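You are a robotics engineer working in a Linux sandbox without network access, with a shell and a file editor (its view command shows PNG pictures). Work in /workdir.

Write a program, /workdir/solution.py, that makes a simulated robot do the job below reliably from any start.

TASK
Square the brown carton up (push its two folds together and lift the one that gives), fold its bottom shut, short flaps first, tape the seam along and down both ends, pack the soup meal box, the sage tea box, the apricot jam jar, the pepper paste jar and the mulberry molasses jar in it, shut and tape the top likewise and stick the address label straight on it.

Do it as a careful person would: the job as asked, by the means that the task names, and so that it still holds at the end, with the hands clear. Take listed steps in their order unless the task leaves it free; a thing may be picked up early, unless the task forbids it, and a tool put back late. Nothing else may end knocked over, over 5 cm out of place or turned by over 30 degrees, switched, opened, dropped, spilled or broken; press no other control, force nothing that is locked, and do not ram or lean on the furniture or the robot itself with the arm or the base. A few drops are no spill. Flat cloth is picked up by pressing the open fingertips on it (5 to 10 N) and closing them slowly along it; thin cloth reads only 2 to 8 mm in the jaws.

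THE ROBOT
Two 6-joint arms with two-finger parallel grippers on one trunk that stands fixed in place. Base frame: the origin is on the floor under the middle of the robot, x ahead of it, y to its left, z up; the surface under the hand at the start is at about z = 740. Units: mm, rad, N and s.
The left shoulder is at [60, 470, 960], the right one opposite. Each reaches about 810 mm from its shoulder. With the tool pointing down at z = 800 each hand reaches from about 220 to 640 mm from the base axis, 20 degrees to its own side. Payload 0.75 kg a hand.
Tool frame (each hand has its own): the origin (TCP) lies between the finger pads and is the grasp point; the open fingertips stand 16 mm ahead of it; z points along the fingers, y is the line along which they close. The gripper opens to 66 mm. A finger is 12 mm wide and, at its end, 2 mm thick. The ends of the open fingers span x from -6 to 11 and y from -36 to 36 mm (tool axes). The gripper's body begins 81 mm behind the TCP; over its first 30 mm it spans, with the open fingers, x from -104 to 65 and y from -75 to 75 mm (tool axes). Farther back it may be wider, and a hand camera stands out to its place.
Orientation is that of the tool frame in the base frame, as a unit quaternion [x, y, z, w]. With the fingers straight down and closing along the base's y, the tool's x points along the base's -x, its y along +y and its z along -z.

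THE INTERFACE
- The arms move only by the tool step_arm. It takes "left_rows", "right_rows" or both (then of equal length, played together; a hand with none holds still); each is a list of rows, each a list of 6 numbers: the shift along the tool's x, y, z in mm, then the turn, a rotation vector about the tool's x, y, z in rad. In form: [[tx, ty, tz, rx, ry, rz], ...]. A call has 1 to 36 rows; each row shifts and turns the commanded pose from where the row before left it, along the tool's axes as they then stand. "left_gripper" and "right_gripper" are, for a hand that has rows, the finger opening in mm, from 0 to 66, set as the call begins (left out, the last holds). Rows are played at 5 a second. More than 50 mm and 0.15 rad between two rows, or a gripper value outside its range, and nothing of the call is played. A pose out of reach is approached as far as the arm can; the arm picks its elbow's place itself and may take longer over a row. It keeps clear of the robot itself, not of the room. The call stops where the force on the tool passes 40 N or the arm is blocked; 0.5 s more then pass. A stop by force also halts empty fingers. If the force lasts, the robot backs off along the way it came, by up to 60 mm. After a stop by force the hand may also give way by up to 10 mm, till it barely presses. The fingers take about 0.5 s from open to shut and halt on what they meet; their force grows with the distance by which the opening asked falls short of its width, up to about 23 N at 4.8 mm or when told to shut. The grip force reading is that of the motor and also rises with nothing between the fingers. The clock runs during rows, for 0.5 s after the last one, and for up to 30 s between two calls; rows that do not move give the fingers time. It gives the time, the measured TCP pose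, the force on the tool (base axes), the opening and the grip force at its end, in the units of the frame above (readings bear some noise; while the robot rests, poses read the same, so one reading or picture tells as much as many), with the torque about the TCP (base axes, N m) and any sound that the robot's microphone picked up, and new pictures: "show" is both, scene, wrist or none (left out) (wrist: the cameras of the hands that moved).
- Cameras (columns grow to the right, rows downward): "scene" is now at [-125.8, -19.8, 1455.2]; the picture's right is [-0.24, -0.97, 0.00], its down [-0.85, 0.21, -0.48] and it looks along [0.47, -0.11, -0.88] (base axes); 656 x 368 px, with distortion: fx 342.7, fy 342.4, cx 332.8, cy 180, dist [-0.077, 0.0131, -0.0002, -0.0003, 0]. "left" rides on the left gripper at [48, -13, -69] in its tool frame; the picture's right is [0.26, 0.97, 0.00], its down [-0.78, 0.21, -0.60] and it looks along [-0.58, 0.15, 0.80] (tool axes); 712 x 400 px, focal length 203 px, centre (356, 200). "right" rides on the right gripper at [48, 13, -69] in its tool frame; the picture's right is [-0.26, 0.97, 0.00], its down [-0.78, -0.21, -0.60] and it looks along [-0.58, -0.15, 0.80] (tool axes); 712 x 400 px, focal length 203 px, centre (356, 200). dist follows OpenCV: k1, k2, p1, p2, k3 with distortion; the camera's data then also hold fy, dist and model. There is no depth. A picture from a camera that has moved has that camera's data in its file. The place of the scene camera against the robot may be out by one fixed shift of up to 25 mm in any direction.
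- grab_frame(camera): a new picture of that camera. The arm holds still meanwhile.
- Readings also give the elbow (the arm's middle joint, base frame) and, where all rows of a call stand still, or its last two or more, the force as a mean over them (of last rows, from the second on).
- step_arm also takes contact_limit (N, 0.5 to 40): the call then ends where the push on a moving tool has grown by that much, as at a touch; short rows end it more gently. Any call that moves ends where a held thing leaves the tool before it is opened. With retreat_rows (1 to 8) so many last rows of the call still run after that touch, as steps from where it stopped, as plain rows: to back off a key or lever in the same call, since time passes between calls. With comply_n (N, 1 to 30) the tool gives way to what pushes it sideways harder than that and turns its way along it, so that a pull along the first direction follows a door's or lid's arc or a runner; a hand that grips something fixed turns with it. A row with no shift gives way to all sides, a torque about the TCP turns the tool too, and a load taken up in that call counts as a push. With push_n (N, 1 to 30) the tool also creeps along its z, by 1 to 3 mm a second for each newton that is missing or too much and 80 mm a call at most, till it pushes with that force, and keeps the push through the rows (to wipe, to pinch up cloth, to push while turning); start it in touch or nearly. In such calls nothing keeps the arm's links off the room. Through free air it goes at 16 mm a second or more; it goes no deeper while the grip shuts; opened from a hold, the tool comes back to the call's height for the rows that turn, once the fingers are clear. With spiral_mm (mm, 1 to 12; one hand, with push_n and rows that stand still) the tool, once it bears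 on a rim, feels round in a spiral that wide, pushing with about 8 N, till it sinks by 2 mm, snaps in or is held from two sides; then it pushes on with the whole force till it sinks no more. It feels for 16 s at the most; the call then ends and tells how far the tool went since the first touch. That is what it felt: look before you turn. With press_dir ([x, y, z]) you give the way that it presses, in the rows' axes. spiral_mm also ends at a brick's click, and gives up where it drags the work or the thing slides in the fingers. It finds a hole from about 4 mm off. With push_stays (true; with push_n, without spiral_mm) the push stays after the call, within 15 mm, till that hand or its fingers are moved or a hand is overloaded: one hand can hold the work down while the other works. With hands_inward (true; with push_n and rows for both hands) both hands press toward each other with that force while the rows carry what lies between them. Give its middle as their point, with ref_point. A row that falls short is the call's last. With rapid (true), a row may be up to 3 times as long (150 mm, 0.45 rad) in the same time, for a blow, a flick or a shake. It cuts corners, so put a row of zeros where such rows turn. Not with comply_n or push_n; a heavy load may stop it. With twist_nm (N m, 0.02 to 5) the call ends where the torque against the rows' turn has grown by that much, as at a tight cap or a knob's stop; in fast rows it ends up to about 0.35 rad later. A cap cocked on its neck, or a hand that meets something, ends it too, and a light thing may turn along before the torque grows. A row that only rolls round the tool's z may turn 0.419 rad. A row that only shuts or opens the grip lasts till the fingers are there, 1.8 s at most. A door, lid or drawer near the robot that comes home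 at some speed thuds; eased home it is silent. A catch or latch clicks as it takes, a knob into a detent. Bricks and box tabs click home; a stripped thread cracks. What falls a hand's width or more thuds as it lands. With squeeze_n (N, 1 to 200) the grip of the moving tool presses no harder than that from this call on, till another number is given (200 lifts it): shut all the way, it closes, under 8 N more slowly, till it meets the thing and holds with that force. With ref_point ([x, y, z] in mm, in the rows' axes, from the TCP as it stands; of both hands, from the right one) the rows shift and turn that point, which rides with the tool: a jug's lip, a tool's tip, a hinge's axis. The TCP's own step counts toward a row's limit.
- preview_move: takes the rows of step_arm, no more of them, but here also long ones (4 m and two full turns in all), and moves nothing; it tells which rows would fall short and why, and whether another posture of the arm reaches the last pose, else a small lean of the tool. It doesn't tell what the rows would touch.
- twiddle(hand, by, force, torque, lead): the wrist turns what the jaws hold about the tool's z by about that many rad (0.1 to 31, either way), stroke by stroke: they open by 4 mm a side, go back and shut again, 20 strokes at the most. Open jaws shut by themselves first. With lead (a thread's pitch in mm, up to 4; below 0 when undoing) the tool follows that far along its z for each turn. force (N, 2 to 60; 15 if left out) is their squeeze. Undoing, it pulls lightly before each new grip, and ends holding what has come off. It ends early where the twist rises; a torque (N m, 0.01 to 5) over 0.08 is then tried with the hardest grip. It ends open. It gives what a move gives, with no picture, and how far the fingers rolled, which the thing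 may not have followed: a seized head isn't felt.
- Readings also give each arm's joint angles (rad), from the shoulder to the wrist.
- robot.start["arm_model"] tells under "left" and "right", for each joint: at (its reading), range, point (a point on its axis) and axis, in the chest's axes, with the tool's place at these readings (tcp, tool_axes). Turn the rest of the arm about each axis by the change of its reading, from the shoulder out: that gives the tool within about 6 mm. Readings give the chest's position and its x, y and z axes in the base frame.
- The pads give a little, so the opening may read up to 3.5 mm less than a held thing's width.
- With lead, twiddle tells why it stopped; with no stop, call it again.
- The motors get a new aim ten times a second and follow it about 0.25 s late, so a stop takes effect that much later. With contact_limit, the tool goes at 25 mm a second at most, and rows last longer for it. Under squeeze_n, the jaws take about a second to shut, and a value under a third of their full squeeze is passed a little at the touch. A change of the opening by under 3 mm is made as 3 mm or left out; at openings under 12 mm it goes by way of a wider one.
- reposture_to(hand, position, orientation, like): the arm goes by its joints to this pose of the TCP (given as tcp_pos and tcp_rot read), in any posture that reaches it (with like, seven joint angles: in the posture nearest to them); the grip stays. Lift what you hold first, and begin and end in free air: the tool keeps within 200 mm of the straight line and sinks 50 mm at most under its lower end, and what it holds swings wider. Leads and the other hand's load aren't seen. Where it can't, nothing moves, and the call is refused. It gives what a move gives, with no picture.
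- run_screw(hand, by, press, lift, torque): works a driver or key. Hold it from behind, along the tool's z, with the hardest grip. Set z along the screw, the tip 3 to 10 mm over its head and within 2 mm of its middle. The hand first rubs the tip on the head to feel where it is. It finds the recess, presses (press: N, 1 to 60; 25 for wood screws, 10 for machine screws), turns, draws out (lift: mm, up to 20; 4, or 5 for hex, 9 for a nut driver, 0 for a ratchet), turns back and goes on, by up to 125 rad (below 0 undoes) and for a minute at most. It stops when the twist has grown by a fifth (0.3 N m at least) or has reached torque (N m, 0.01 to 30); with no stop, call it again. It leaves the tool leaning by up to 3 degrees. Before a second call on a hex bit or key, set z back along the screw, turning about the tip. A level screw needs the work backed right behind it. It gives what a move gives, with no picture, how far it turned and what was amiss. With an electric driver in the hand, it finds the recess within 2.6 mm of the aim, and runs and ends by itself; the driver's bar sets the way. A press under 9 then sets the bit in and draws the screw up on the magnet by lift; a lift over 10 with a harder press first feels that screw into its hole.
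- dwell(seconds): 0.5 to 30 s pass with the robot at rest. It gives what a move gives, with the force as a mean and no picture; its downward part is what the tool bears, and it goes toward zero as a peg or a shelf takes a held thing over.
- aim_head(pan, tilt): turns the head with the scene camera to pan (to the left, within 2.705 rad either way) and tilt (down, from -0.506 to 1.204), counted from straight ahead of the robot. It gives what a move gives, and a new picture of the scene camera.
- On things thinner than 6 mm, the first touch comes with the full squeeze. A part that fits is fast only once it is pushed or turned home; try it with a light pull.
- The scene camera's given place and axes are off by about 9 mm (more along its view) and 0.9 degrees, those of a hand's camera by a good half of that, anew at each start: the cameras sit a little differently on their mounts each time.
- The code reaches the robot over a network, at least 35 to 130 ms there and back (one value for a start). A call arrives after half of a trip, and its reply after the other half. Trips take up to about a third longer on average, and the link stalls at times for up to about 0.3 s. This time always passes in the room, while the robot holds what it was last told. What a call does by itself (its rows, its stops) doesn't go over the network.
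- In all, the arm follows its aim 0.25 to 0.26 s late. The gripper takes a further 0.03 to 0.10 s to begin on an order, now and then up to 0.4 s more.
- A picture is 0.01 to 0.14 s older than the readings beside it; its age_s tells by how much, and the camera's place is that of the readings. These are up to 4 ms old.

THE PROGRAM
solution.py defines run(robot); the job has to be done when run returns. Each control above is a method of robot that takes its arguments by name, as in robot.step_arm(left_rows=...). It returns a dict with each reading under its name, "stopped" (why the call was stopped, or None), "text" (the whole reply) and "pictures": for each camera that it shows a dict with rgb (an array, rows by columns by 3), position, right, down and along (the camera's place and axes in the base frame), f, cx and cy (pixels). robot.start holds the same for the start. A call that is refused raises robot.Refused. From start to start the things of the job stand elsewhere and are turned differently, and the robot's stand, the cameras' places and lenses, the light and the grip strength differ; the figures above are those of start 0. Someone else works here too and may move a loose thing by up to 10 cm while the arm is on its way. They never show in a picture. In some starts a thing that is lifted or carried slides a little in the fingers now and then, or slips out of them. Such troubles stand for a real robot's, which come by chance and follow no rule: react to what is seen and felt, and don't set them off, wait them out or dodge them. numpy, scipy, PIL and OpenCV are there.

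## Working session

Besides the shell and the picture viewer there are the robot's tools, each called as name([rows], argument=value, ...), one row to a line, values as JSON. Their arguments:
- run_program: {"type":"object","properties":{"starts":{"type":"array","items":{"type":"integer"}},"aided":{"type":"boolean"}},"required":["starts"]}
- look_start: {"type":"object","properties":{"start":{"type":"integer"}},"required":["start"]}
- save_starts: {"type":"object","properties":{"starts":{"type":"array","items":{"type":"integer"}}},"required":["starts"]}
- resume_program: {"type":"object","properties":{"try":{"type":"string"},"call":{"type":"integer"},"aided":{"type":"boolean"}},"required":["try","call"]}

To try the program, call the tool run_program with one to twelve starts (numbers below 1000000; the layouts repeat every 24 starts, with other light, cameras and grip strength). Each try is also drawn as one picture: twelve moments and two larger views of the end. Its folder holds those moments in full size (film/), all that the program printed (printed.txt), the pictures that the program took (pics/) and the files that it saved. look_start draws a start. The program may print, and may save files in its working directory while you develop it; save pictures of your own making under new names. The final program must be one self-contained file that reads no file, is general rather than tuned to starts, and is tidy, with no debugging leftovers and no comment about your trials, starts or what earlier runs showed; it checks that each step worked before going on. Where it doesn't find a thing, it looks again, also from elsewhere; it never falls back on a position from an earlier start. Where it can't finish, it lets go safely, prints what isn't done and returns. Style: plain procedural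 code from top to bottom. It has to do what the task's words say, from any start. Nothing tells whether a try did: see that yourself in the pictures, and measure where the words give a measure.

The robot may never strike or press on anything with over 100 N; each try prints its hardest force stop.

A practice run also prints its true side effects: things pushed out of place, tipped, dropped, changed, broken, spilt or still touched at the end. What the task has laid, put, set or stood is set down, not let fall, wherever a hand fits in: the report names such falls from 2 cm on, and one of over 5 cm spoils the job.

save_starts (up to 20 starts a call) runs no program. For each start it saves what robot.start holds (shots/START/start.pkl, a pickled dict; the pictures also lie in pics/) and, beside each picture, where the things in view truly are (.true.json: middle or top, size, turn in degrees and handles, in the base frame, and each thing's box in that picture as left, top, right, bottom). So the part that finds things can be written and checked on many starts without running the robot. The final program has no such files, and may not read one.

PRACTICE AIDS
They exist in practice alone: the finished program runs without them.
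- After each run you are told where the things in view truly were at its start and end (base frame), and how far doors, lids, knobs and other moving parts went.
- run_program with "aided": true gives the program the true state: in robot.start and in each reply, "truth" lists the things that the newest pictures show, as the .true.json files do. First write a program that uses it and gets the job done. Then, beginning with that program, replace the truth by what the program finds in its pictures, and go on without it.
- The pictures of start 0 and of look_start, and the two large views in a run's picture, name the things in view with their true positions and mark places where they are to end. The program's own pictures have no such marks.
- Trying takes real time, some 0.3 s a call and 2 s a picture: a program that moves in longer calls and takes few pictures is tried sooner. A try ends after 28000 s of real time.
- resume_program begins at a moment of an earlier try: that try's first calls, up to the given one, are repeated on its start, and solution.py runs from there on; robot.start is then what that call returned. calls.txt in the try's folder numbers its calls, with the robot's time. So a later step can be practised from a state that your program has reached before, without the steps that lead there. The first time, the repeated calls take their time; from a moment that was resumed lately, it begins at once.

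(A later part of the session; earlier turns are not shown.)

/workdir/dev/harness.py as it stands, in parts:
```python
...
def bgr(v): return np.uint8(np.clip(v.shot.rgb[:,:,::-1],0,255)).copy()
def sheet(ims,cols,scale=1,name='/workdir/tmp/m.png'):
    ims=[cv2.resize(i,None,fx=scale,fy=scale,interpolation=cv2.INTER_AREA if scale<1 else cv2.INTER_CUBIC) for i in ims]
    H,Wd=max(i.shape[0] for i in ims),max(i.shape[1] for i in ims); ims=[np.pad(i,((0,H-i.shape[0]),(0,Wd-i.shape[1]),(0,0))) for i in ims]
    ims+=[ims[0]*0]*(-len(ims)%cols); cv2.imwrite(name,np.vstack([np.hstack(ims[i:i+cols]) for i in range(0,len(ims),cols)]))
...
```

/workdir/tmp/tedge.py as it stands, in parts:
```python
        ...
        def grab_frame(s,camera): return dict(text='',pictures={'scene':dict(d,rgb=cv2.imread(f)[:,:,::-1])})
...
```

run_program(starts=[18,19,20,21,22,23])

```text
start 18: the program ran to its end; ended at 1221 s after 576 calls; force stops 0; side effects: none; picture: runs/179_start18/film.png
truly, at the start (base frame, mm): soup meal box middle [349.0, 20.0, 754.0], turned -1.0 degrees; brown carton inside top [351.0, -191.0, 818.0], turned -78.0 degrees; sage tea box middle [445.0, 80.0, 753.0], turned -177.0 degrees; apricot jam jar middle [382.0, 211.0, 770.0], turned -7.0 degrees; pepper paste jar middle [322.0, 120.0, 770.0], turned 82.0 degrees; mulberry molasses jar middle [529.0, 247.0, 770.0], turned -139.0 degrees; address label middle [566.0, 114.0, 815.0], turned -96.0 degrees; brown carton left bottom flap middle [305.0, -165.0, 748.0], turned to 0.0 degrees (shut 90.0, open 0.0); brown carton left wall middle [388.0, -147.0, 748.0], turned to 2.0 degrees (shut 90.0, open 0.0); brown carton front bottom flap middle [308.0, -200.0, 742.0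], turned to 0.0 degrees (shut 90.0, open 0.0); brown carton left top flap middle [471.0, -130.0, 748.0], turned to 0.0 degrees (shut 90.0, open 0.0); brown carton front top flap middle [482.0, -163.0, 742.0], turned to 0.0 degrees (shut 90.0, open 0.0); brown carton back bottom flap middle [338.0, -346.0, 751.0], turned to 0.0 degrees (shut 90.0, open 0.0); brown carton back wall middle [425.0, -328.0, 751.0], turned to 178.0 degrees (shut 90.0, open 0.0); brown carton back top flap middle [512.0, -310.0, 751.0], turned to 0.0 degrees (shut 90.0, open 0.0); label feeder middle [592.0, 111.0, 777.0], turned -96.0 degrees
truly, at the end (base frame, mm): brown carton middle [427.0, -179.0, 792.0], turned -91.0 degrees; address label middle [380.0, -176.0, 845.0], turned 179.0 degrees; brown carton right top flap middle [349.0, -252.0, 839.0], turned to 90.0 degrees (shut 90.0, open 0.0); brown carton right wall middle [348.0, -290.0, 792.0], turned to 89.7 degrees (shut 90.0, open 0.0); red tape gun middle [473.0, -560.0, 769.0], turned 10.0 degrees; brown carton back top flap middle [311.0, -178.0, 843.0], turned to 90.3 degrees (shut 90.0, open 0.0)
truly, parts that move: brown carton left bottom flap turns from 90 (shut) to 0 (open) degrees: 0 at the start, 0 to 106.8 on the way, 89.7 at the end; brown carton left wall turns from 90 (shut) to 0 (open) degrees: 2 at the start, 2 to 135.1 on the way, 89.7 at the end; brown carton front bottom flap turns from 90 (shut) to 0 (open) degrees: 0 at the start, 0 to 90.3 on the way, 90 at the end; brown carton left top flap turns from 90 (shut) to 0 (open) degrees: 0 at the start, -104.4 to 108.1 on the way, 90 at the end; brown carton front top flap turns from 90 (shut) to 0 (open) degrees: 0 at the start, -101.5 to 90.3 on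 the way, 90.3 at the end; brown carton back bottom flap turns from 90 (shut) to 0 (open) degrees: 0 at the start, -16.2 to 90.3 on the way, 90 at the end; brown carton back wall turns from 90 (shut) to 0 (open) degrees: 178 at the start, 45 to 178 on the way, 90.3 at the end; brown carton back top flap turns from 90 (shut) to 0 (open) degrees: 0 at the start, -95.4 to 90.3 on the way, 90.3 at the end
The carton is taped at both ends, packed and labelled.

start 19: the program ran to its end; ended at 1337 s after 630 calls; force stops 0; side effects: none; picture: runs/179_start19/film.png
truly, at the start (base frame, mm): soup meal box middle [505.0, 65.0, 754.0], turned -90.0 degrees; brown carton inside top [450.0, -125.0, 818.0], turned -90.0 degrees; sage tea box middle [505.0, 160.0, 753.0], turned -90.0 degrees; apricot jam jar middle [485.0, 268.0, 770.0], turned -165.0 degrees; pepper paste jar middle [391.0, 302.0, 770.0], turned 99.0 degrees; mulberry molasses jar middle [393.0, 145.0, 770.0], turned 110.0 degrees; address label middle [620.0, 85.0, 815.0], turned -90.0 degrees; brown carton left bottom flap middle [410.0, -90.0, 748.0], turned to 0.0 degrees (shut 90.0, open 0.0); brown carton front bottom flap middle [406.0, -125.0, 742.0], turned to 0.0 degrees (shut 90.0, open 0.0); brown carton left wall middle [495.0, -90.0, 748.0], turned to 2.0 degrees (shut 90.0, open 0.0); brown carton back bottom flap middle [406.0, -275.0, 751.0], turned to 0.0 degrees (shut 90.0, open 0.0); brown carton back wall middle [495.0, -275.0, 751.0], turned to 178.0 degrees (shut 90.0, open 0.0); brown carton left top flap middle [580.0, -90.0, 748.0], turned to 0.0 degrees (shut 90.0, open 0.0); brown carton front top flap middle [584.0, -125.0, 742.0], turned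 to 0.0 degrees (shut 90.0, open 0.0); label feeder middle [646.0, 85.0, 777.0], turned -90.0 degrees; brown carton back top flap middle [584.0, -275.0, 751.0], turned to 0.0 degrees (shut 90.0, open 0.0)
truly, at the end (base frame, mm): brown carton middle [445.0, -183.0, 792.0], turned -91.0 degrees; address label middle [398.0, -180.0, 845.0], turned 179.0 degrees; brown carton right top flap middle [367.0, -256.0, 839.0], turned to 90.0 degrees (shut 90.0, open 0.0); brown carton right wall middle [366.0, -294.0, 792.0], turned to 89.6 degrees (shut 90.0, open 0.0); brown carton back top flap middle [330.0, -182.0, 843.0], turned to 90.3 degrees (shut 90.0, open 0.0)
truly, parts that move: brown carton left bottom flap turns from 90 (shut) to 0 (open) degrees: 0 at the start, 0 to 103.1 on the way, 89.7 at the end; brown carton front bottom flap turns from 90 (shut) to 0 (open) degrees: 0 at the start, 0 to 90.3 on the way, 90.1 at the end; brown carton left wall turns from 90 (shut) to 0 (open) degrees: 2 at the start, 2 to 135 on the way, 89.6 at the end; brown carton back bottom flap turns from 90 (shut) to 0 (open) degrees: 0 at the start, -17 to 90.3 on the way, 90.1 at the end; brown carton back wall turns from 90 (shut) to 0 (open) degrees: 178 at the start, 45 to 178 on the way, 90.4 at the end; brown carton left top flap turns from 90 (shut) to 0 (open) degrees: 0 at the start, -103.8 to 107.1 on the way, 90 at the end; brown carton front top flap turns from 90 (shut) to 0 (open) degrees: 0 at the start, -95 to 90.3 on the way, 90.2 at the end; brown carton back top flap turns from 90 (shut) to 0 (open) degrees: 0 at the start, -95.5 to 90.3 on the way, 90.3 at the end
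The carton is taped at both ends, packed and labelled.

start 20: the program ran to its end; ended at 1261 s after 587 calls; force stops 0; side effects: none; picture: runs/179_start20/film.png
truly, at the start (base frame, mm): brown carton middle [386.0, -220.0, 742.0], turned -91.0 degrees; soup meal box middle [338.0, 251.0, 754.0], turned -36.0 degrees; brown carton inside top [341.0, -218.0, 818.0], turned -91.0 degrees; sage tea box middle [463.0, 78.0, 753.0], turned -18.0 degrees; apricot jam jar middle [356.0, 90.0, 770.0], turned 138.0 degrees; pepper paste jar middle [448.0, 243.0, 770.0], turned 30.0 degrees; mulberry molasses jar middle [441.0, -17.0, 770.0], turned -18.0 degrees; address label middle [594.0, 52.0, 815.0], turned -79.0 degrees; brown carton left bottom flap middle [302.0, -182.0, 748.0], turned to 0.0 degrees (shut 90.0, open 0.0); brown carton front bottom flap middle [297.0, -217.0, 742.0], turned to 0.0 degrees (shut 90.0, open 0.0); brown carton left wall middle [387.0, -184.0, 748.0], turned to 2.0 degrees (shut 90.0, open 0.0); brown carton left top flap middle [471.0, -187.0, 748.0], turned to 0.0 degrees (shut 90.0, open 0.0); brown carton front top flap middle [475.0, -222.0, 742.0], turned to 0.0 degrees (shut 90.0, open 0.0); brown carton back bottom flap middle [293.0, -367.0, 751.0], turned to 0.0 degrees (shut 90.0, open 0.0); brown carton back wall middle [382.0, -369.0, 751.0], turned to 178.0 degrees (shut 90.0, open 0.0); brown carton back top flap middle [471.0, -372.0, 751.0], turned to 0.0 degrees (shut 90.0, open 0.0)
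truly, at the end (base frame, mm): brown carton middle [432.0, -176.0, 792.0], turned -89.0 degrees; address label middle [392.0, -174.0, 845.0], turned -180.0 degrees; brown carton right top flap middle [356.0, -251.0, 839.0], turned to 90.0 degrees (shut 90.0, open 0.0); brown carton right wall middle [356.0, -290.0, 792.0], turned to 89.1 degrees (shut 90.0, open 0.0); red tape gun middle [469.0, -559.0, 769.0], turned 10.0 degrees; brown carton back top flap middle [317.0, -179.0, 843.0], turned to 90.3 degrees (shut 90.0, open 0.0)
truly, parts that move: brown carton left bottom flap turns from 90 (shut) to 0 (open) degrees: 0 at the start, 0 to 105.7 on the way, 89.7 at the end; brown carton front bottom flap turns from 90 (shut) to 0 (open) degrees: 0 at the start, -0.8 to 90.3 on the way, 90 at the end; brown carton left wall turns from 90 (shut) to 0 (open) degrees: 2 at the start, 2 to 92.7 on the way, 89.1 at the end; brown carton left top flap turns from 90 (shut) to 0 (open) degrees: 0 at the start, -102.6 to 108.2 on the way, 90 at the end; brown carton front top flap turns from 90 (shut) to 0 (open) degrees: 0 at the start, -99.9 to 90.3 on the way, 90.3 at the end; brown carton back bottom flap turns from 90 (shut) to 0 (open) degrees: 0 at the start, -16.1 to 90.3 on the way, 90 at the end; brown carton back wall turns from 90 (shut) to 0 (open) degrees: 178 at the start, 45 to 178 on the way, 90.9 at the end; brown carton back top flap turns from 90 (shut) to 0 (open) degrees: 0 at the start, -95.8 to 90.3 on the way, 90.3 at the end
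The carton is taped at both ends, packed and labelled.

start 21: the program ran to its end; ended at 1321 s after 608 calls; force stops 0; side effects: none; picture: runs/179_start21/film.png
truly, at the start (base frame, mm): brown carton middle [395.0, -225.0, 742.0], turned -90.0 degrees; soup meal box middle [373.0, -59.0, 754.0], turned 178.0 degrees; brown carton inside top [350.0, -225.0, 818.0], turned -90.0 degrees; sage tea box middle [429.0, 146.0, 753.0], turned -164.0 degrees; apricot jam jar middle [270.0, -71.0, 770.0], turned 64.0 degrees; pepper paste jar middle [282.0, 28.0, 770.0], turned 77.0 degrees; mulberry molasses jar middle [312.0, 205.0, 770.0], turned -59.0 degrees; address label middle [520.0, -15.0, 815.0], turned -90.0 degrees; brown carton left wall middle [395.0, -190.0, 748.0], turned to 2.0 degrees (shut 90.0, open 0.0); brown carton left bottom flap middle [310.0, -190.0, 748.0], turned to 0.0 degrees (shut 90.0, open 0.0); brown carton front bottom flap middle [306.0, -225.0, 742.0], turned to 0.0 degrees (shut 90.0, open 0.0); brown carton left top flap middle [480.0, -190.0, 748.0], turned to 0.0 degrees (shut 90.0, open 0.0); brown carton front top flap middle [484.0, -225.0, 742.0], turned to 0.0 degrees (shut 90.0, open 0.0); brown carton back wall middle [395.0, -375.0, 751.0], turned to 178.0 degrees (shut 90.0, open 0.0); brown carton back bottom flap middle [306.0, -375.0, 751.0], turned to 0.0 degrees (shut 90.0, open 0.0); label feeder middle [546.0, -15.0, 777.0], turned -90.0 degrees
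truly, at the end (base frame, mm): brown carton middle [422.0, -184.0, 792.0], turned -90.0 degrees; address label middle [374.0, -185.0, 845.0], turned -179.0 degrees; red tape gun middle [418.0, -606.0, 769.0], turned 10.0 degrees; brown carton right top flap middle [345.0, -258.0, 839.0], turned to 90.0 degrees (shut 90.0, open 0.0); brown carton right wall middle [346.0, -296.0, 792.0], turned to 89.9 degrees (shut 90.0, open 0.0); brown carton back top flap middle [306.0, -184.0, 843.0], turned to 90.3 degrees (shut 90.0, open 0.0)
truly, parts that move: brown carton left wall turns from 90 (shut) to 0 (open) degrees: 2 at the start, 2 to 135.1 on the way, 89.9 at the end; brown carton left bottom flap turns from 90 (shut) to 0 (open) degrees: 0 at the start, 0 to 110 on the way, 89.7 at the end; brown carton front bottom flap turns from 90 (shut) to 0 (open) degrees: 0 at the start, 0 to 90.3 on the way, 90 at the end; brown carton left top flap turns from 90 (shut) to 0 (open) degrees: 0 at the start, -105.2 to 109.3 on the way, 90 at the end; brown carton front top flap turns from 90 (shut) to 0 (open) degrees: 0 at the start, -99.1 to 90.3 on the way, 90.3 at the end; brown carton back wall turns from 90 (shut) to 0 (open) degrees: 178 at the start, 45 to 178 on the way, 90.1 at the end; brown carton back bottom flap turns from 90 (shut) to 0 (open) degrees: 0 at the start, -16.1 to 90.3 on the way, 90 at the end; brown carton back top flap turns from 90 (shut) to 0 (open) degrees: 0 at the start, -96 to 90.3 on the way, 90.3 at the end
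The carton is taped at both ends, packed and labelled.

start 22: the program ran to its end; ended at 1295 s after 596 calls; force stops 1, the hardest at 40 N; side effects: none; picture: runs/179_start22/film.png
truly, at the start (base frame, mm): brown carton middle [405.0, -170.0, 742.0], turned -88.0 degrees; soup meal box middle [458.0, 21.0, 754.0], turned -102.0 degrees; brown carton inside top [361.0, -172.0, 818.0], turned -88.0 degrees; sage tea box middle [413.0, 133.0, 753.0], turned -87.0 degrees; apricot jam jar middle [359.0, 46.0, 770.0], turned 60.0 degrees; pepper paste jar middle [481.0, 221.0, 770.0], turned -142.0 degrees; mulberry molasses jar middle [320.0, 155.0, 770.0], turned 24.0 degrees; address label middle [581.0, 79.0, 815.0], turned -82.0 degrees; brown carton left bottom flap middle [319.0, -138.0, 748.0], turned to 0.0 degrees (shut 90.0, open 0.0); brown carton front bottom flap middle [317.0, -173.0, 742.0], turned to 0.0 degrees (shut 90.0, open 0.0); brown carton left wall middle [404.0, -135.0, 748.0], turned to 2.0 degrees (shut 90.0, open 0.0); brown carton left top flap middle [489.0, -132.0, 748.0], turned to 0.0 degrees (shut 90.0, open 0.0); brown carton front top flap middle [494.0, -167.0, 742.0], turned to 0.0 degrees (shut 90.0, open 0.0); brown carton back bottom flap middle [322.0, -323.0, 751.0], turned to 0.0 degrees (shut 90.0, open 0.0); brown carton back wall middle [411.0, -320.0, 751.0], turned to 178.0 degrees (shut 90.0, open 0.0); brown carton back top flap middle [500.0, -316.0, 751.0], turned to 0.0 degrees (shut 90.0, open 0.0)
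truly, at the end (base frame, mm): brown carton middle [410.0, -203.0, 792.0], turned -112.0 degrees; pepper paste jar middle [390.0, -178.0, 776.0], turned -75.0 degrees; address label middle [385.0, -173.0, 878.0], turned 170.0 degrees; brown carton right top flap middle [311.0, -242.0, 841.0], turned to 87.3 degrees (shut 90.0, open 0.0)
truly, parts that move: brown carton left bottom flap turns from 90 (shut) to 0 (open) degrees: 0 at the start, 0 to 109.8 on the way, 89.7 at the end; brown carton front bottom flap turns from 90 (shut) to 0 (open) degrees: 0 at the start, 0 to 90.3 on the way, 90 at the end; brown carton left wall turns from 90 (shut) to 0 (open) degrees: 2 at the start, 2 to 135 on the way, 89.4 at the end; brown carton left top flap turns from 90 (shut) to 0 (open) degrees: 0 at the start, -104.9 to 109.6 on the way, 87.2 at the end; brown carton front top flap turns from 90 (shut) to 0 (open) degrees: 0 at the start, -101.3 to 90.3 on the way, 47.8 at the end; brown carton back bottom flap turns from 90 (shut) to 0 (open) degrees: 0 at the start, -16.9 to 90.3 on the way, 90 at the end; brown carton back wall turns from 90 (shut) to 0 (open) degrees: 178 at the start, 45 to 178 on the way, 90.6 at the end; brown carton back top flap turns from 90 (shut) to 0 (open) degrees: 0 at the start, -96.8 to 90.3 on the way, 49.1 at the end
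Stopped: the label does not sit straight on the top. Not done: stick the label on.

start 23: the program ran to its end; ended at 1274 s after 604 calls; force stops 0; side effects: none; picture: runs/179_start23/film.png
truly, at the start (base frame, mm): soup meal box middle [422.0, -6.0, 754.0], turned 88.0 degrees; brown carton inside top [439.0, -189.0, 818.0], turned -96.0 degrees; sage tea box middle [459.0, 109.0, 753.0], turned 6.0 degrees; apricot jam jar middle [343.0, 150.0, 770.0], turned -119.0 degrees; pepper paste jar middle [313.0, 21.0, 770.0], turned -40.0 degrees; mulberry molasses jar middle [438.0, 252.0, 770.0], turned 179.0 degrees; address label middle [579.0, 24.0, 815.0], turned -69.0 degrees; brown carton front bottom flap middle [395.0, -184.0, 742.0], turned to 0.0 degrees (shut 90.0, open 0.0); brown carton back bottom flap middle [379.0, -333.0, 751.0], turned to 0.0 degrees (shut 90.0, open 0.0); brown carton left bottom flap middle [403.0, -150.0, 748.0], turned to 0.0 degrees (shut 90.0, open 0.0); brown carton back wall middle [467.0, -343.0, 751.0], turned to 178.0 degrees (shut 90.0, open 0.0); brown carton left wall middle [487.0, -159.0, 748.0], turned to 2.0 degrees (shut 90.0, open 0.0); brown carton front top flap middle [572.0, -203.0, 742.0], turned to 0.0 degrees (shut 90.0, open 0.0); brown carton left top flap middle [572.0, -168.0, 748.0], turned to 0.0 degrees (shut 90.0, open 0.0); brown carton back top flap middle [556.0, -352.0, 751.0], turned to 0.0 degrees (shut 90.0, open 0.0); red tape gun middle [464.0, -556.0, 769.0], turned 10.0 degrees
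truly, at the end (base frame, mm): brown carton middle [424.0, -101.0, 792.0], turned -89.0 degrees; address label middle [375.0, -96.0, 845.0], turned 178.0 degrees; red tape gun middle [472.0, -557.0, 769.0], turned 10.0 degrees; brown carton right wall middle [348.0, -214.0, 792.0], turned to 89.7 degrees (shut 90.0, open 0.0); brown carton right top flap middle [348.0, -176.0, 839.0], turned to 90.0 degrees (shut 90.0, open 0.0)
truly, parts that move: brown carton front bottom flap turns from 90 (shut) to 0 (open) degrees: 0 at the start, 0 to 90.3 on the way, 90 at the end; brown carton back bottom flap turns from 90 (shut) to 0 (open) degrees: 0 at the start, -16.1 to 90.3 on the way, 90 at the end; brown carton left bottom flap turns from 90 (shut) to 0 (open) degrees: 0 at the start, 0 to 109.5 on the way, 89.7 at the end; brown carton back wall turns from 90 (shut) to 0 (open) degrees: 178 at the start, 45 to 178 on the way, 90.3 at the end; brown carton left wall turns from 90 (shut) to 0 (open) degrees: 2 at the start, 2 to 135.1 on the way, 89.7 at the end; brown carton front top flap turns from 90 (shut) to 0 (open) degrees: 0 at the start, -100.9 to 90.3 on the way, 90.3 at the end; brown carton left top flap turns from 90 (shut) to 0 (open) degrees: 0 at the start, -103.7 to 108.2 on the way, 90 at the end; brown carton back top flap turns from 90 (shut) to 0 (open) degrees: 0 at the start, -94 to 90.3 on the way, 90.3 at the end
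The carton is taped at both ends, packed and labelled.
```

View /workdir/runs/179_start22/film.png

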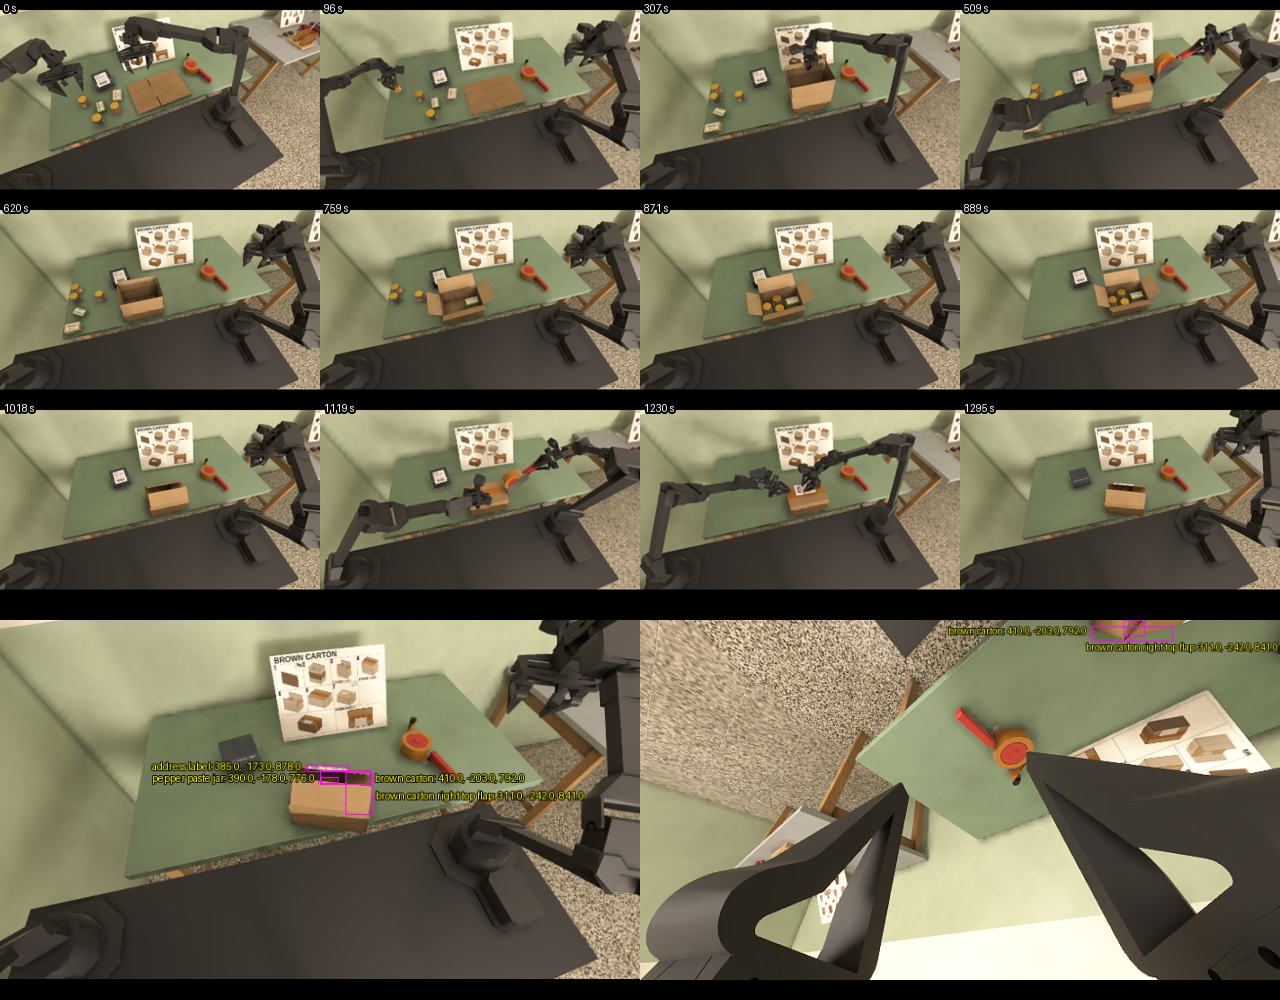

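```bash
cd /workdir; ls runs/179_start22/pics | grep png | tail -26 | tr '\n' ' '; grep -v "step_arm$\|dwell$\|grab_frame$\|reposture_to$" runs/179_start22/calls.txt | tail -12; tail -75 runs/179_start22/calls.txt | awk '{printf "%s:%s:%s ",$1,$2,substr($4,1,4)}'
```

```text
464_scene.png 465_scene.png 472_scene.png 473_scene.png 484_scene.png 519_scene.png 520_scene.png 524_right.png 534_right.png 535_scene.png 540_scene.png 544_right.png 548_right.png 558_right.png 569_right.png 576_scene.png 577_scene.png 581_left.png 586_right.png 588_scene.png 589_scene.png 590_scene.png 594_left.png 609_right.png 638_scene.png 639_scene.png 3 5.8 s aim_head
520:1123.7:step 521:1126.6:step 522:1129.5:repo 523:1131.7:step 524:1132.8:dwel 525:1133.0:grab 526:1136.5:step 527:1144.4:step 528:1146.0:step 529:1147.4:step 530:1148.8:step 531:1150.5:repo 532:1150.7:grab 533:1151.1:grab 534:1153.6:repo 535:1155.2:step 536:1156.4:dwel 537:1156.5:grab 538:1159.0:repo 539:1161.5:repo 540:1163.0:step 541:1164.1:dwel 542:1164.2:grab 543:1166.8:repo 544:1166.9:grab 545:1167.3:grab 546:1167.7:grab 547:1171.6:repo 548:1173.0:step 549:1174.2:dwel 550:1174.3:grab 551:1176.5:step 552:1178.3:step 553:1180.0:step 554:1187.0:step 555:1189.1:repo 556:1190.6:repo 557:1191.9:repo 558:1193.8:repo 559:1195.2:step 560:1197.5:step 561:1198.5:step 562:1199.6:dwel 563:1199.8:grab 564:1205.7:step 565:1208.8:repo 566:1210.4:step 567:1218.3:step 568:1223.5:step 569:1225.4:step 570:1230.4:step 571:1232.1:step 572:1233.8:step 573:1240.4:step 574:1242.7:repo 575:1244.9:repo 576:1246.5:step 577:1248.1:step 578:1252.2:step 579:1254.7:step 580:1259.3:step 581:1261.3:step 582:1266.1:step 583:1267.4:step 584:1273.0:step 585:1275.0:step 586:1279.7:step 587:1282.1:step 588:1285.0:step 589:1287.9:repo 590:1289.9:repo 591:1290.0:grab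 592:1290.4:grab 593:1292.7:step 594:1294.9:step 
```

```bash
cd /workdir; python3 - <<'E'
import cv2,numpy as np
def g(n,x0,x1,y0,y1,s):
    im=cv2.imread(f'runs/179_start22/pics/{n}.png')[y0:y1,x0:x1]; im=cv2.resize(im,(440,300),interpolation=cv2.INTER_CUBIC); cv2.putText(im,n,(4,14),0,0.5,(0,255,255)); return im
ims=[g('577_scene',250,430,140,262,2),g('581_left',140,580,0,300,1),g('586_right',140,580,0,300,1),g('590_scene',250,430,140,262,2),g('609_right',140,580,0,300,1),g('639_scene',250,430,140,262,2)]
f=sorted(__import__('glob').glob('runs/179_start22/film/*'))
print(f)
for k in (9,10,11):
    im=cv2.imread(f[k]); h,w=im.shape[:2]; ims.append(cv2.resize(im[int(h*.25):int(h*.7),int(w*.35):int(w*.7)],(440,300),interpolation=cv2.INTER_CUBIC))
cv2.imwrite('tmp/m.png',np.vstack([np.hstack(ims[i:i+3]) for i in (0,3,6)]))
E
```

```text
['runs/179_start22/film/00_0s.png', 'runs/179_start22/film/01_96s.png', 'runs/179_start22/film/02_307s.png', 'runs/179_start22/film/03_509s.png', 'runs/179_start22/film/04_620s.png', 'runs/179_start22/film/05_759s.png', 'runs/179_start22/film/06_871s.png', 'runs/179_start22/film/07_889s.png', 'runs/179_start22/film/08_1018s.png', 'runs/179_start22/film/09_1119s.png', 'runs/179_start22/film/10_1230s.png', 'runs/179_start22/film/11_1295s.png']
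```

View /workdir/tmp/m.png

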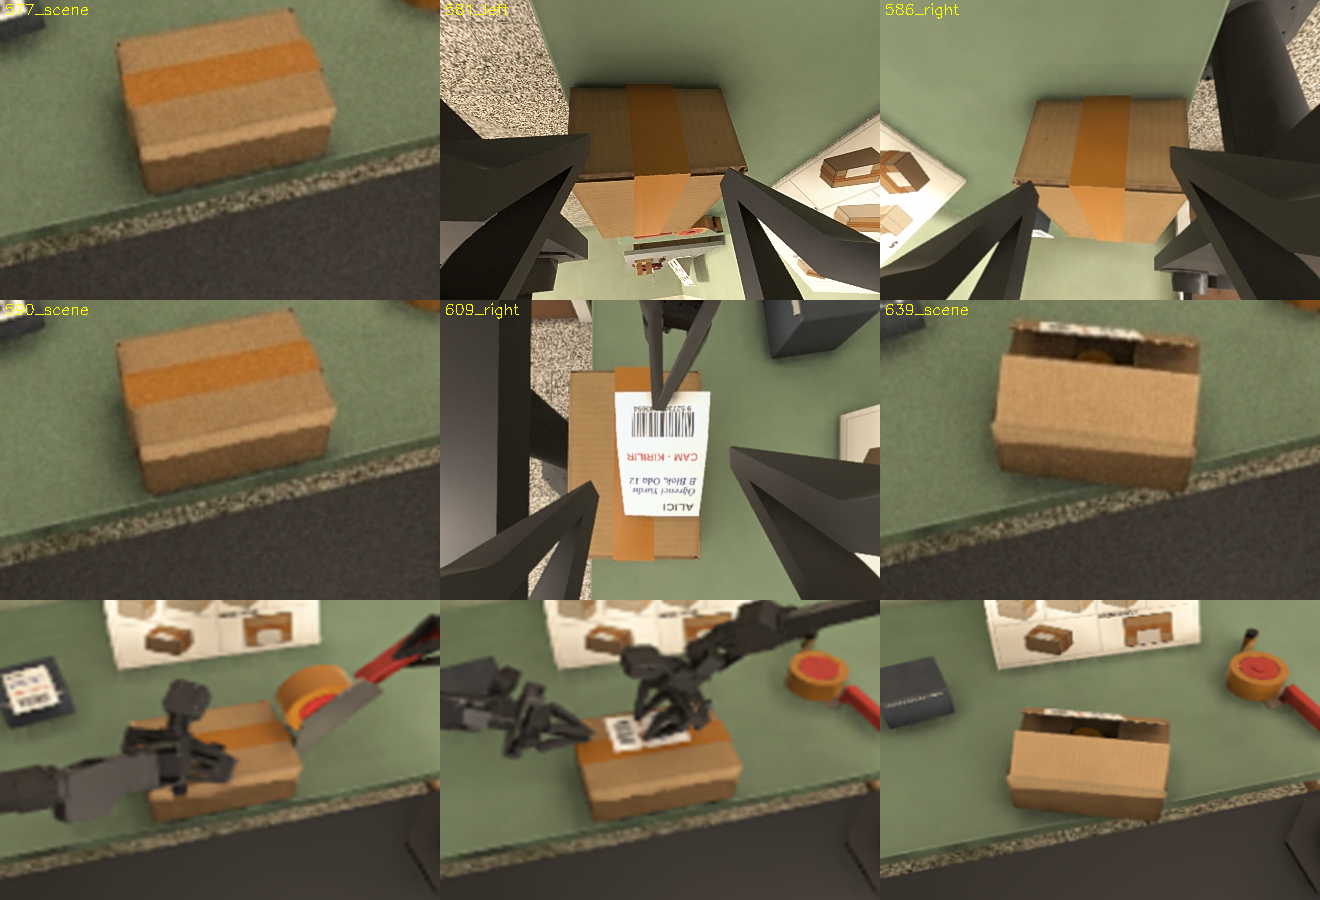

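```bash
cd /workdir; for s in 22 21 20 18 19; do echo "-- $s"; tail -36 runs/179_start$s/calls.txt | awk '{printf "%s%.1f ",substr($4,1,1),$2-t; t=$2}'; echo; done; sed -n '/^def swing/,$p' src/a_base.py; sed -n '/^def move/,/^def go/p' src/a_base.py;  sed -n '/press_label.dab/,$p' runs/178_start16/log.txt | grep -v lag | cut -c1-100 | sed -n 3,16p
```

```text
-- 22
s1195.2 s2.3 s1.0 d1.1 g0.2 s5.9 r3.1 s1.6 s7.9 s5.2 s1.9 s5.0 s1.7 s1.7 s6.6 r2.3 r2.2 s1.6 s1.6 s4.1 s2.5 s4.6 s2.0 s4.8 s1.3 s5.6 s2.0 s4.7 s2.4 s2.9 r2.9 r2.0 g0.1 g0.4 s2.3 s2.2 
-- 21
r1223.1 r1.3 r1.9 s1.4 s2.4 d1.1 g0.1 s6.0 r3.0 s1.7 s7.8 s4.9 s1.8 s5.0 s1.6 s1.7 s6.6 r2.2 r2.2 s1.6 s1.6 s4.5 s2.4 s4.6 s2.0 s4.7 s2.2 s4.6 s2.1 s4.6 s2.4 s2.8 r2.9 r2.0 g0.1 g0.3 
-- 20
s1165.3 d1.1 g0.2 s1.1 s1.0 d1.1 g0.1 s6.1 r3.0 s1.6 s7.9 s5.2 s1.8 s5.0 s1.7 s1.6 s6.8 r2.2 r2.4 s1.6 s1.6 s4.4 s2.3 s4.6 s2.2 s4.7 s2.2 s4.7 s2.0 s4.6 s2.5 s2.8 r2.9 r2.0 g0.1 g0.4 
-- 18
r1123.4 r1.2 r1.8 s1.4 s2.4 d1.0 g0.1 s5.9 r3.0 s1.5 s7.9 s5.1 s1.8 s5.0 s1.5 s1.6 s6.6 r2.2 r2.1 s2.4 s1.6 s4.4 s2.1 s4.6 s2.0 s4.6 s2.1 s4.6 s2.0 s4.6 s2.3 s2.8 r2.9 r1.8 g0.1 g0.3 
-- 19
r1240.3 r1.8 r1.8 s1.4 s2.2 d1.0 g0.1 s5.8 r3.0 s1.7 s7.8 s4.8 s1.8 s4.9 s1.6 s1.5 s6.8 r2.1 r2.1 s1.6 s1.5 s4.4 s2.2 s4.6 s2.1 s4.6 s1.9 s4.6 s2.4 s4.6 s2.3 s2.8 r2.7 r1.9 g0.1 g0.4 
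def swing(hand, joints, halvings=3):
    """Go to these joint angles, all joints together."""
    state.trim[hand] = np.zeros(6)
    senses = np.sign(joints - joints_now(hand))
    order = np.clip(order_for(hand, joints, senses), *JOINT_RANGE.T)
    position, axes = forward(hand, order)
    try:
        call('reposture_to', hand=hand, position=position.tolist(), like=np.insert(order, 2, 0).tolist(),
             orientation=Rotation.from_matrix(axes).as_quat().tolist())
        state.aim[hand], state.order[hand], state.senses[hand] = forward(hand, joints), (position, axes), senses
    except state.robot.Refused:
        if halvings:
            swing(hand, (joints_now(hand) + joints) / 2, halvings - 1)
            swing(hand, joints, halvings - 1)
        elif go(hand, forward(hand, joints), step=10):
            raise Trouble(f'the {hand} arm finds no way') from None


def travel(hand, pose, near=None):
    """Take an empty hand to a pose, over whatever stands in between."""
    start, end = joints_now(hand), inverse(hand, pose, near)
    if end is None or joint_room(end - state.errors[hand][:6]) < 0.01:
        raise Trouble(f'a place is out of the {hand} arm\'s reach')
    wanted = min(30, *(clearance(hull(forward(hand, joints))) - 5 for joints in (start, end)))
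    routes = [[start, end]]
    for lift in (0.15, 0.3, 0.5, 0.7):
        up = vec(0, -lift, 0, 0, 0, 0)
        routes += [[start, (start + end) / 2 + up, end], [start, start + up, end + up, end]]

    def room(route):
        return min(clearance(hull(forward(hand, a + part * (b - a))))
                   for a, b in itertools.pairwise(route) for part in np.linspace(0, 1, 16))

    route = next((route for route in routes if room(route) >= wanted), None) or max(routes, key=room)
    for joints in route[1:]:
        swing(hand, joints)


def park(*hands):
    """Take hands out of the scene camera's view of the table."""
    for hand in hands:
        travel(hand, (vec(230, 540 * SIDE[hand], 1080), facing(20 * SIDE[hand], 15)))
def move(ways, step=30, turn=0.09, wait=0, grip=None, **options):
    """Move hands through poses ({hand: pose or list of poses}); tells why it stopped, if it did."""
    ways = {hand: [way] if isinstance(way, tuple) else list(way) for hand, way in ways.items()}
    paths = {hand: path + path[-1:] * wait for hand, path in lay_out(ways, step, turn).items()}
    orders = {hand: orders_for(hand, path) for hand, path in paths.items()}
    rows = {hand: np.array([np.r_[a[1].T @ (b[0] - a[0]), turn_of(a[1].T @ b[1])]
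                            for (a, _), (b, _) in itertools.pairwise(orders[hand])]) for hand in ways}
    if (np.linalg.norm(np.vstack(list(rows.values())).reshape(-1, 2, 3), axis=2) > (49, 0.148)).any():
        if step < 2:
            raise Trouble('a way leads through a kink of the arm')
        return move(ways, step / 2, turn / 2, wait, grip, **options)
    for hand in ways if grip is not None else ():
        options[hand + '_gripper'] = grip
    count = len(next(iter(paths.values()))) - 1
    for first in range(0, count, 36):
        last = min(first + 36, count)
        options.update({hand + '_rows': rows[hand][first:last].tolist() for hand in ways})
        leads = {hand: state.order[hand][0] - pose_reading(hand)[0] for hand in ways}
        reply = call('step_arm', **options)
        for hand in ways:
            state.aim[hand], (state.order[hand], state.senses[hand]) = paths[hand][last], orders[hand][last]
            if reply['stopped']:
                note_stop(hand, orders[hand][first:last + 1], leads[hand], reply)
        if reply['stopped']:
            if 'left the tool' not in reply['stopped'] or any(state.load[hand][0] for hand in ways):
                return reply['stopped']
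            # A flap has slipped from between empty fingers: go on with the rest of the way.
            done = min(count, first + int(re.search(r'in row (\d+)', reply['text']).group(1)) + 1)
            return move({hand: path[done:] for hand, path in paths.items()}, step * 1.01, turn * 1.01)
    return None


def note_stop(hand, orders, lead, reply):
    """Work out where the robot's command, which began a call with this lead on the tool, lies after a stop."""
    state.aim[hand], state.order[hand] = pose_now(hand), forward(hand, order_for(hand, joints_now(hand), 0))
    row = re.search(r'in row (\d+)', reply['text'])
    if row:
        k = min(int(row.group(1)), len(orders) - 1)
        (a, _), (b, state.senses[hand]) = orders[k - 1], orders[k]
        if 'on the row\'s line' in reply['text']:
            along = b[0] - a[0]
            state.order[hand] = between(a, b, (pose_reading(hand)[0] + lead - a[0]) @ along / max(along @ along, 1e-6))


def go(hand, way, **options):
#660 stick_label.press_label l[ 370 -128  863] F[ 7 -8 -4] w14
#661 stick_label.press_label l[369 -86 867] F[ 6 -8 -4] w14
#662 stick_label.press_label l[369 -56 935] F[ 7 -6 -3] w14
#663 stick_label.press_label r[ 370 -190  877] F[ 0 -1 -5] w44
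#664 press_label.dab r[ 369 -157  860] F[-1 -2 15] w44
#665 travel.swing l[269 -61 931] F[ 0  0 -3] w14
#666 travel.swing l[ 230 -128  921] F[0 9 0] w14
#667 hold_shut.set_grip l[ 231 -129  923] F[-1  4  2] w40
#668 press_label.hold_shut l[ 274 -158  875] F[-2 11  1] w40
#669 press_label.hold_shut l[ 275 -159  859] F[ 0  2 20] w40
#670 stick_label.press_label r[ 370 -196  877] F[ 4  4 -3] w22
#671 stick_label.press_label r[ 364 -256  860] F[3 7 4] w22
#672 stick_label.press_label r[ 369 -217  876] F[-4 -2  1] w22
#673 stick_label.press_label r[ 384 -164  860] F[ -2 -11  12] w22
```

```bash
cd /workdir; cat > solution.py <<'E'
import cv2, numpy as np
def run(robot):
    s=robot.start
    print(s['text'][:1100])
    ims=[]
    for c in ('scene','left','right'):
        ims.append(robot.grab_frame(camera=c)['pictures'][c]['rgb'][:,:,::-1])
    ims[0]=cv2.resize(ims[0][120:270,220:487],(712,400),interpolation=cv2.INTER_CUBIC)
    cv2.imwrite('/workdir/tmp/m.png',np.vstack([np.hstack(ims[:2]),np.hstack([ims[2],ims[2]*0])]))
    robot.aim_head(pan=2.6,tilt=-0.4)
E
```

```text
(no output)
```

resume_program(try="runs/179_start22", call=583)

```text
start 22: the program ran to its end; ended at 1271 s after 4 calls; force stops 0; side effects: pc carton back top is still touched; picture: runs/180_start22/film.png
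truly, at the start (base frame, mm): brown carton middle [405.0, -170.0, 742.0], turned -88.0 degrees; soup meal box middle [458.0, 21.0, 754.0], turned -102.0 degrees; brown carton inside top [361.0, -172.0, 818.0], turned -88.0 degrees; sage tea box middle [413.0, 133.0, 753.0], turned -87.0 degrees; apricot jam jar middle [359.0, 46.0, 770.0], turned 60.0 degrees; pepper paste jar middle [481.0, 221.0, 770.0], turned -142.0 degrees; mulberry molasses jar middle [320.0, 155.0, 770.0], turned 24.0 degrees; address label middle [581.0, 79.0, 815.0], turned -82.0 degrees; brown carton left bottom flap middle [319.0, -138.0, 748.0], turned to 0.0 degrees (shut 90.0, open 0.0); brown carton front bottom flap middle [317.0, -173.0, 742.0], turned to 0.0 degrees (shut 90.0, open 0.0); brown carton left wall middle [404.0, -135.0, 748.0], turned to 2.0 degrees (shut 90.0, open 0.0); brown carton left top flap middle [489.0, -132.0, 748.0], turned to 0.0 degrees (shut 90.0, open 0.0); brown carton front top flap middle [494.0, -167.0, 742.0], turned to 0.0 degrees (shut 90.0, open 0.0); brown carton back bottom flap middle [322.0, -323.0, 751.0], turned to 0.0 degrees (shut 90.0, open 0.0); brown carton back wall middle [411.0, -320.0, 751.0], turned to 178.0 degrees (shut 90.0, open 0.0); brown carton back top flap middle [500.0, -316.0, 751.0], turned to 0.0 degrees (shut 90.0, open 0.0)
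truly, at the end (base frame, mm): brown carton middle [426.0, -176.0, 792.0], turned -89.0 degrees; address label middle [379.0, -172.0, 845.0], turned -178.0 degrees; brown carton front top flap middle [388.0, -176.0, 843.0], turned to 90.3 degrees (shut 90.0, open 0.0); brown carton back top flap middle [311.0, -179.0, 843.0], turned to 90.3 degrees (shut 90.0, open 0.0); brown carton back wall middle [273.0, -180.0, 792.0], turned to 90.9 degrees (shut 90.0, open 0.0); brown carton left top flap middle [349.0, -104.0, 839.0], turned to 90.0 degrees (shut 90.0, open 0.0); brown carton left wall middle [348.0, -66.0, 792.0], turned to 89.1 degrees (shut 90.0, open 0.0); label feeder middle [607.0, 83.0, 777.0], turned -82.0 degrees; leaflet middle [768.0, -292.0, 873.0], turned -91.0 degrees; red tape gun middle [473.0, -558.0, 769.0], turned 10.0 degrees
truly, parts that move: brown carton left bottom flap turns from 90 (shut) to 0 (open) degrees: 0 at the start, 0 to 110 on the way, 89.7 at the end; brown carton front bottom flap turns from 90 (shut) to 0 (open) degrees: 0 at the start, -0.7 to 90.3 on the way, 90 at the end; brown carton left wall turns from 90 (shut) to 0 (open) degrees: 2 at the start, 2 to 135 on the way, 89.1 at the end; brown carton left top flap turns from 90 (shut) to 0 (open) degrees: 0 at the start, -105.4 to 109.4 on the way, 90 at the end; brown carton front top flap turns from 90 (shut) to 0 (open) degrees: 0 at the start, -101.4 to 90.3 on the way, 90.3 at the end; brown carton back bottom flap turns from 90 (shut) to 0 (open) degrees: 0 at the start, -16.3 to 90.3 on the way, 90 at the end; brown carton back wall turns from 90 (shut) to 0 (open) degrees: 178 at the start, 45 to 178 on the way, 90.9 at the end; brown carton back top flap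 turns from 90 (shut) to 0 (open) degrees: 0 at the start, -97.7 to 90.3 on the way, 90.3 at the end
time_s: 1267.9
left_tcp_pos: [263.5, -155.3, 865.6]
left_tcp_rot: [0.315, 0.841, -0.152, 0.413]
left_ft_force: [0.0, 2.3, 20.2]
left_ft_torque: [0.21, -0.35, -0.05]
left_gripper_width: 40.0
left_finger_force: 0.0
left_joint angles: [1.412, 0.822, 0.0, 1.208, -1.065, 0.621, 1.443]
left_elbow: [101.1, 212.8, 1121.0]
right_tcp_pos: [377.8, -177.3, 880.1]
right_tcp_rot: [-0.655, 0.688, 0.23, 0.21]
right_ft_force: [4.4, 2.8, -2.8]
right_ft_torque: [-0.09, -0.03, -0.05]
right_gripper_width: 58.0
right_finger_force: 0.1
right_joint angles: [0.499, 0.262, 0.0, 2.009, 0.873, 0.757, -1.644]
right_elbow: [179.0, -404.9, 1234.0]
right joints allow a turn about the tool's z of: [4.712, -1.396]
chest position: [-0.3, 0.2, 960.0]
chest axes: [[1.0, 0.0, 0.0002], [0.0, 1.0, -0.0001], [-0.0002, 0.0001, 1.0]]
head pan, tilt: [-0.248, 0.93]
```

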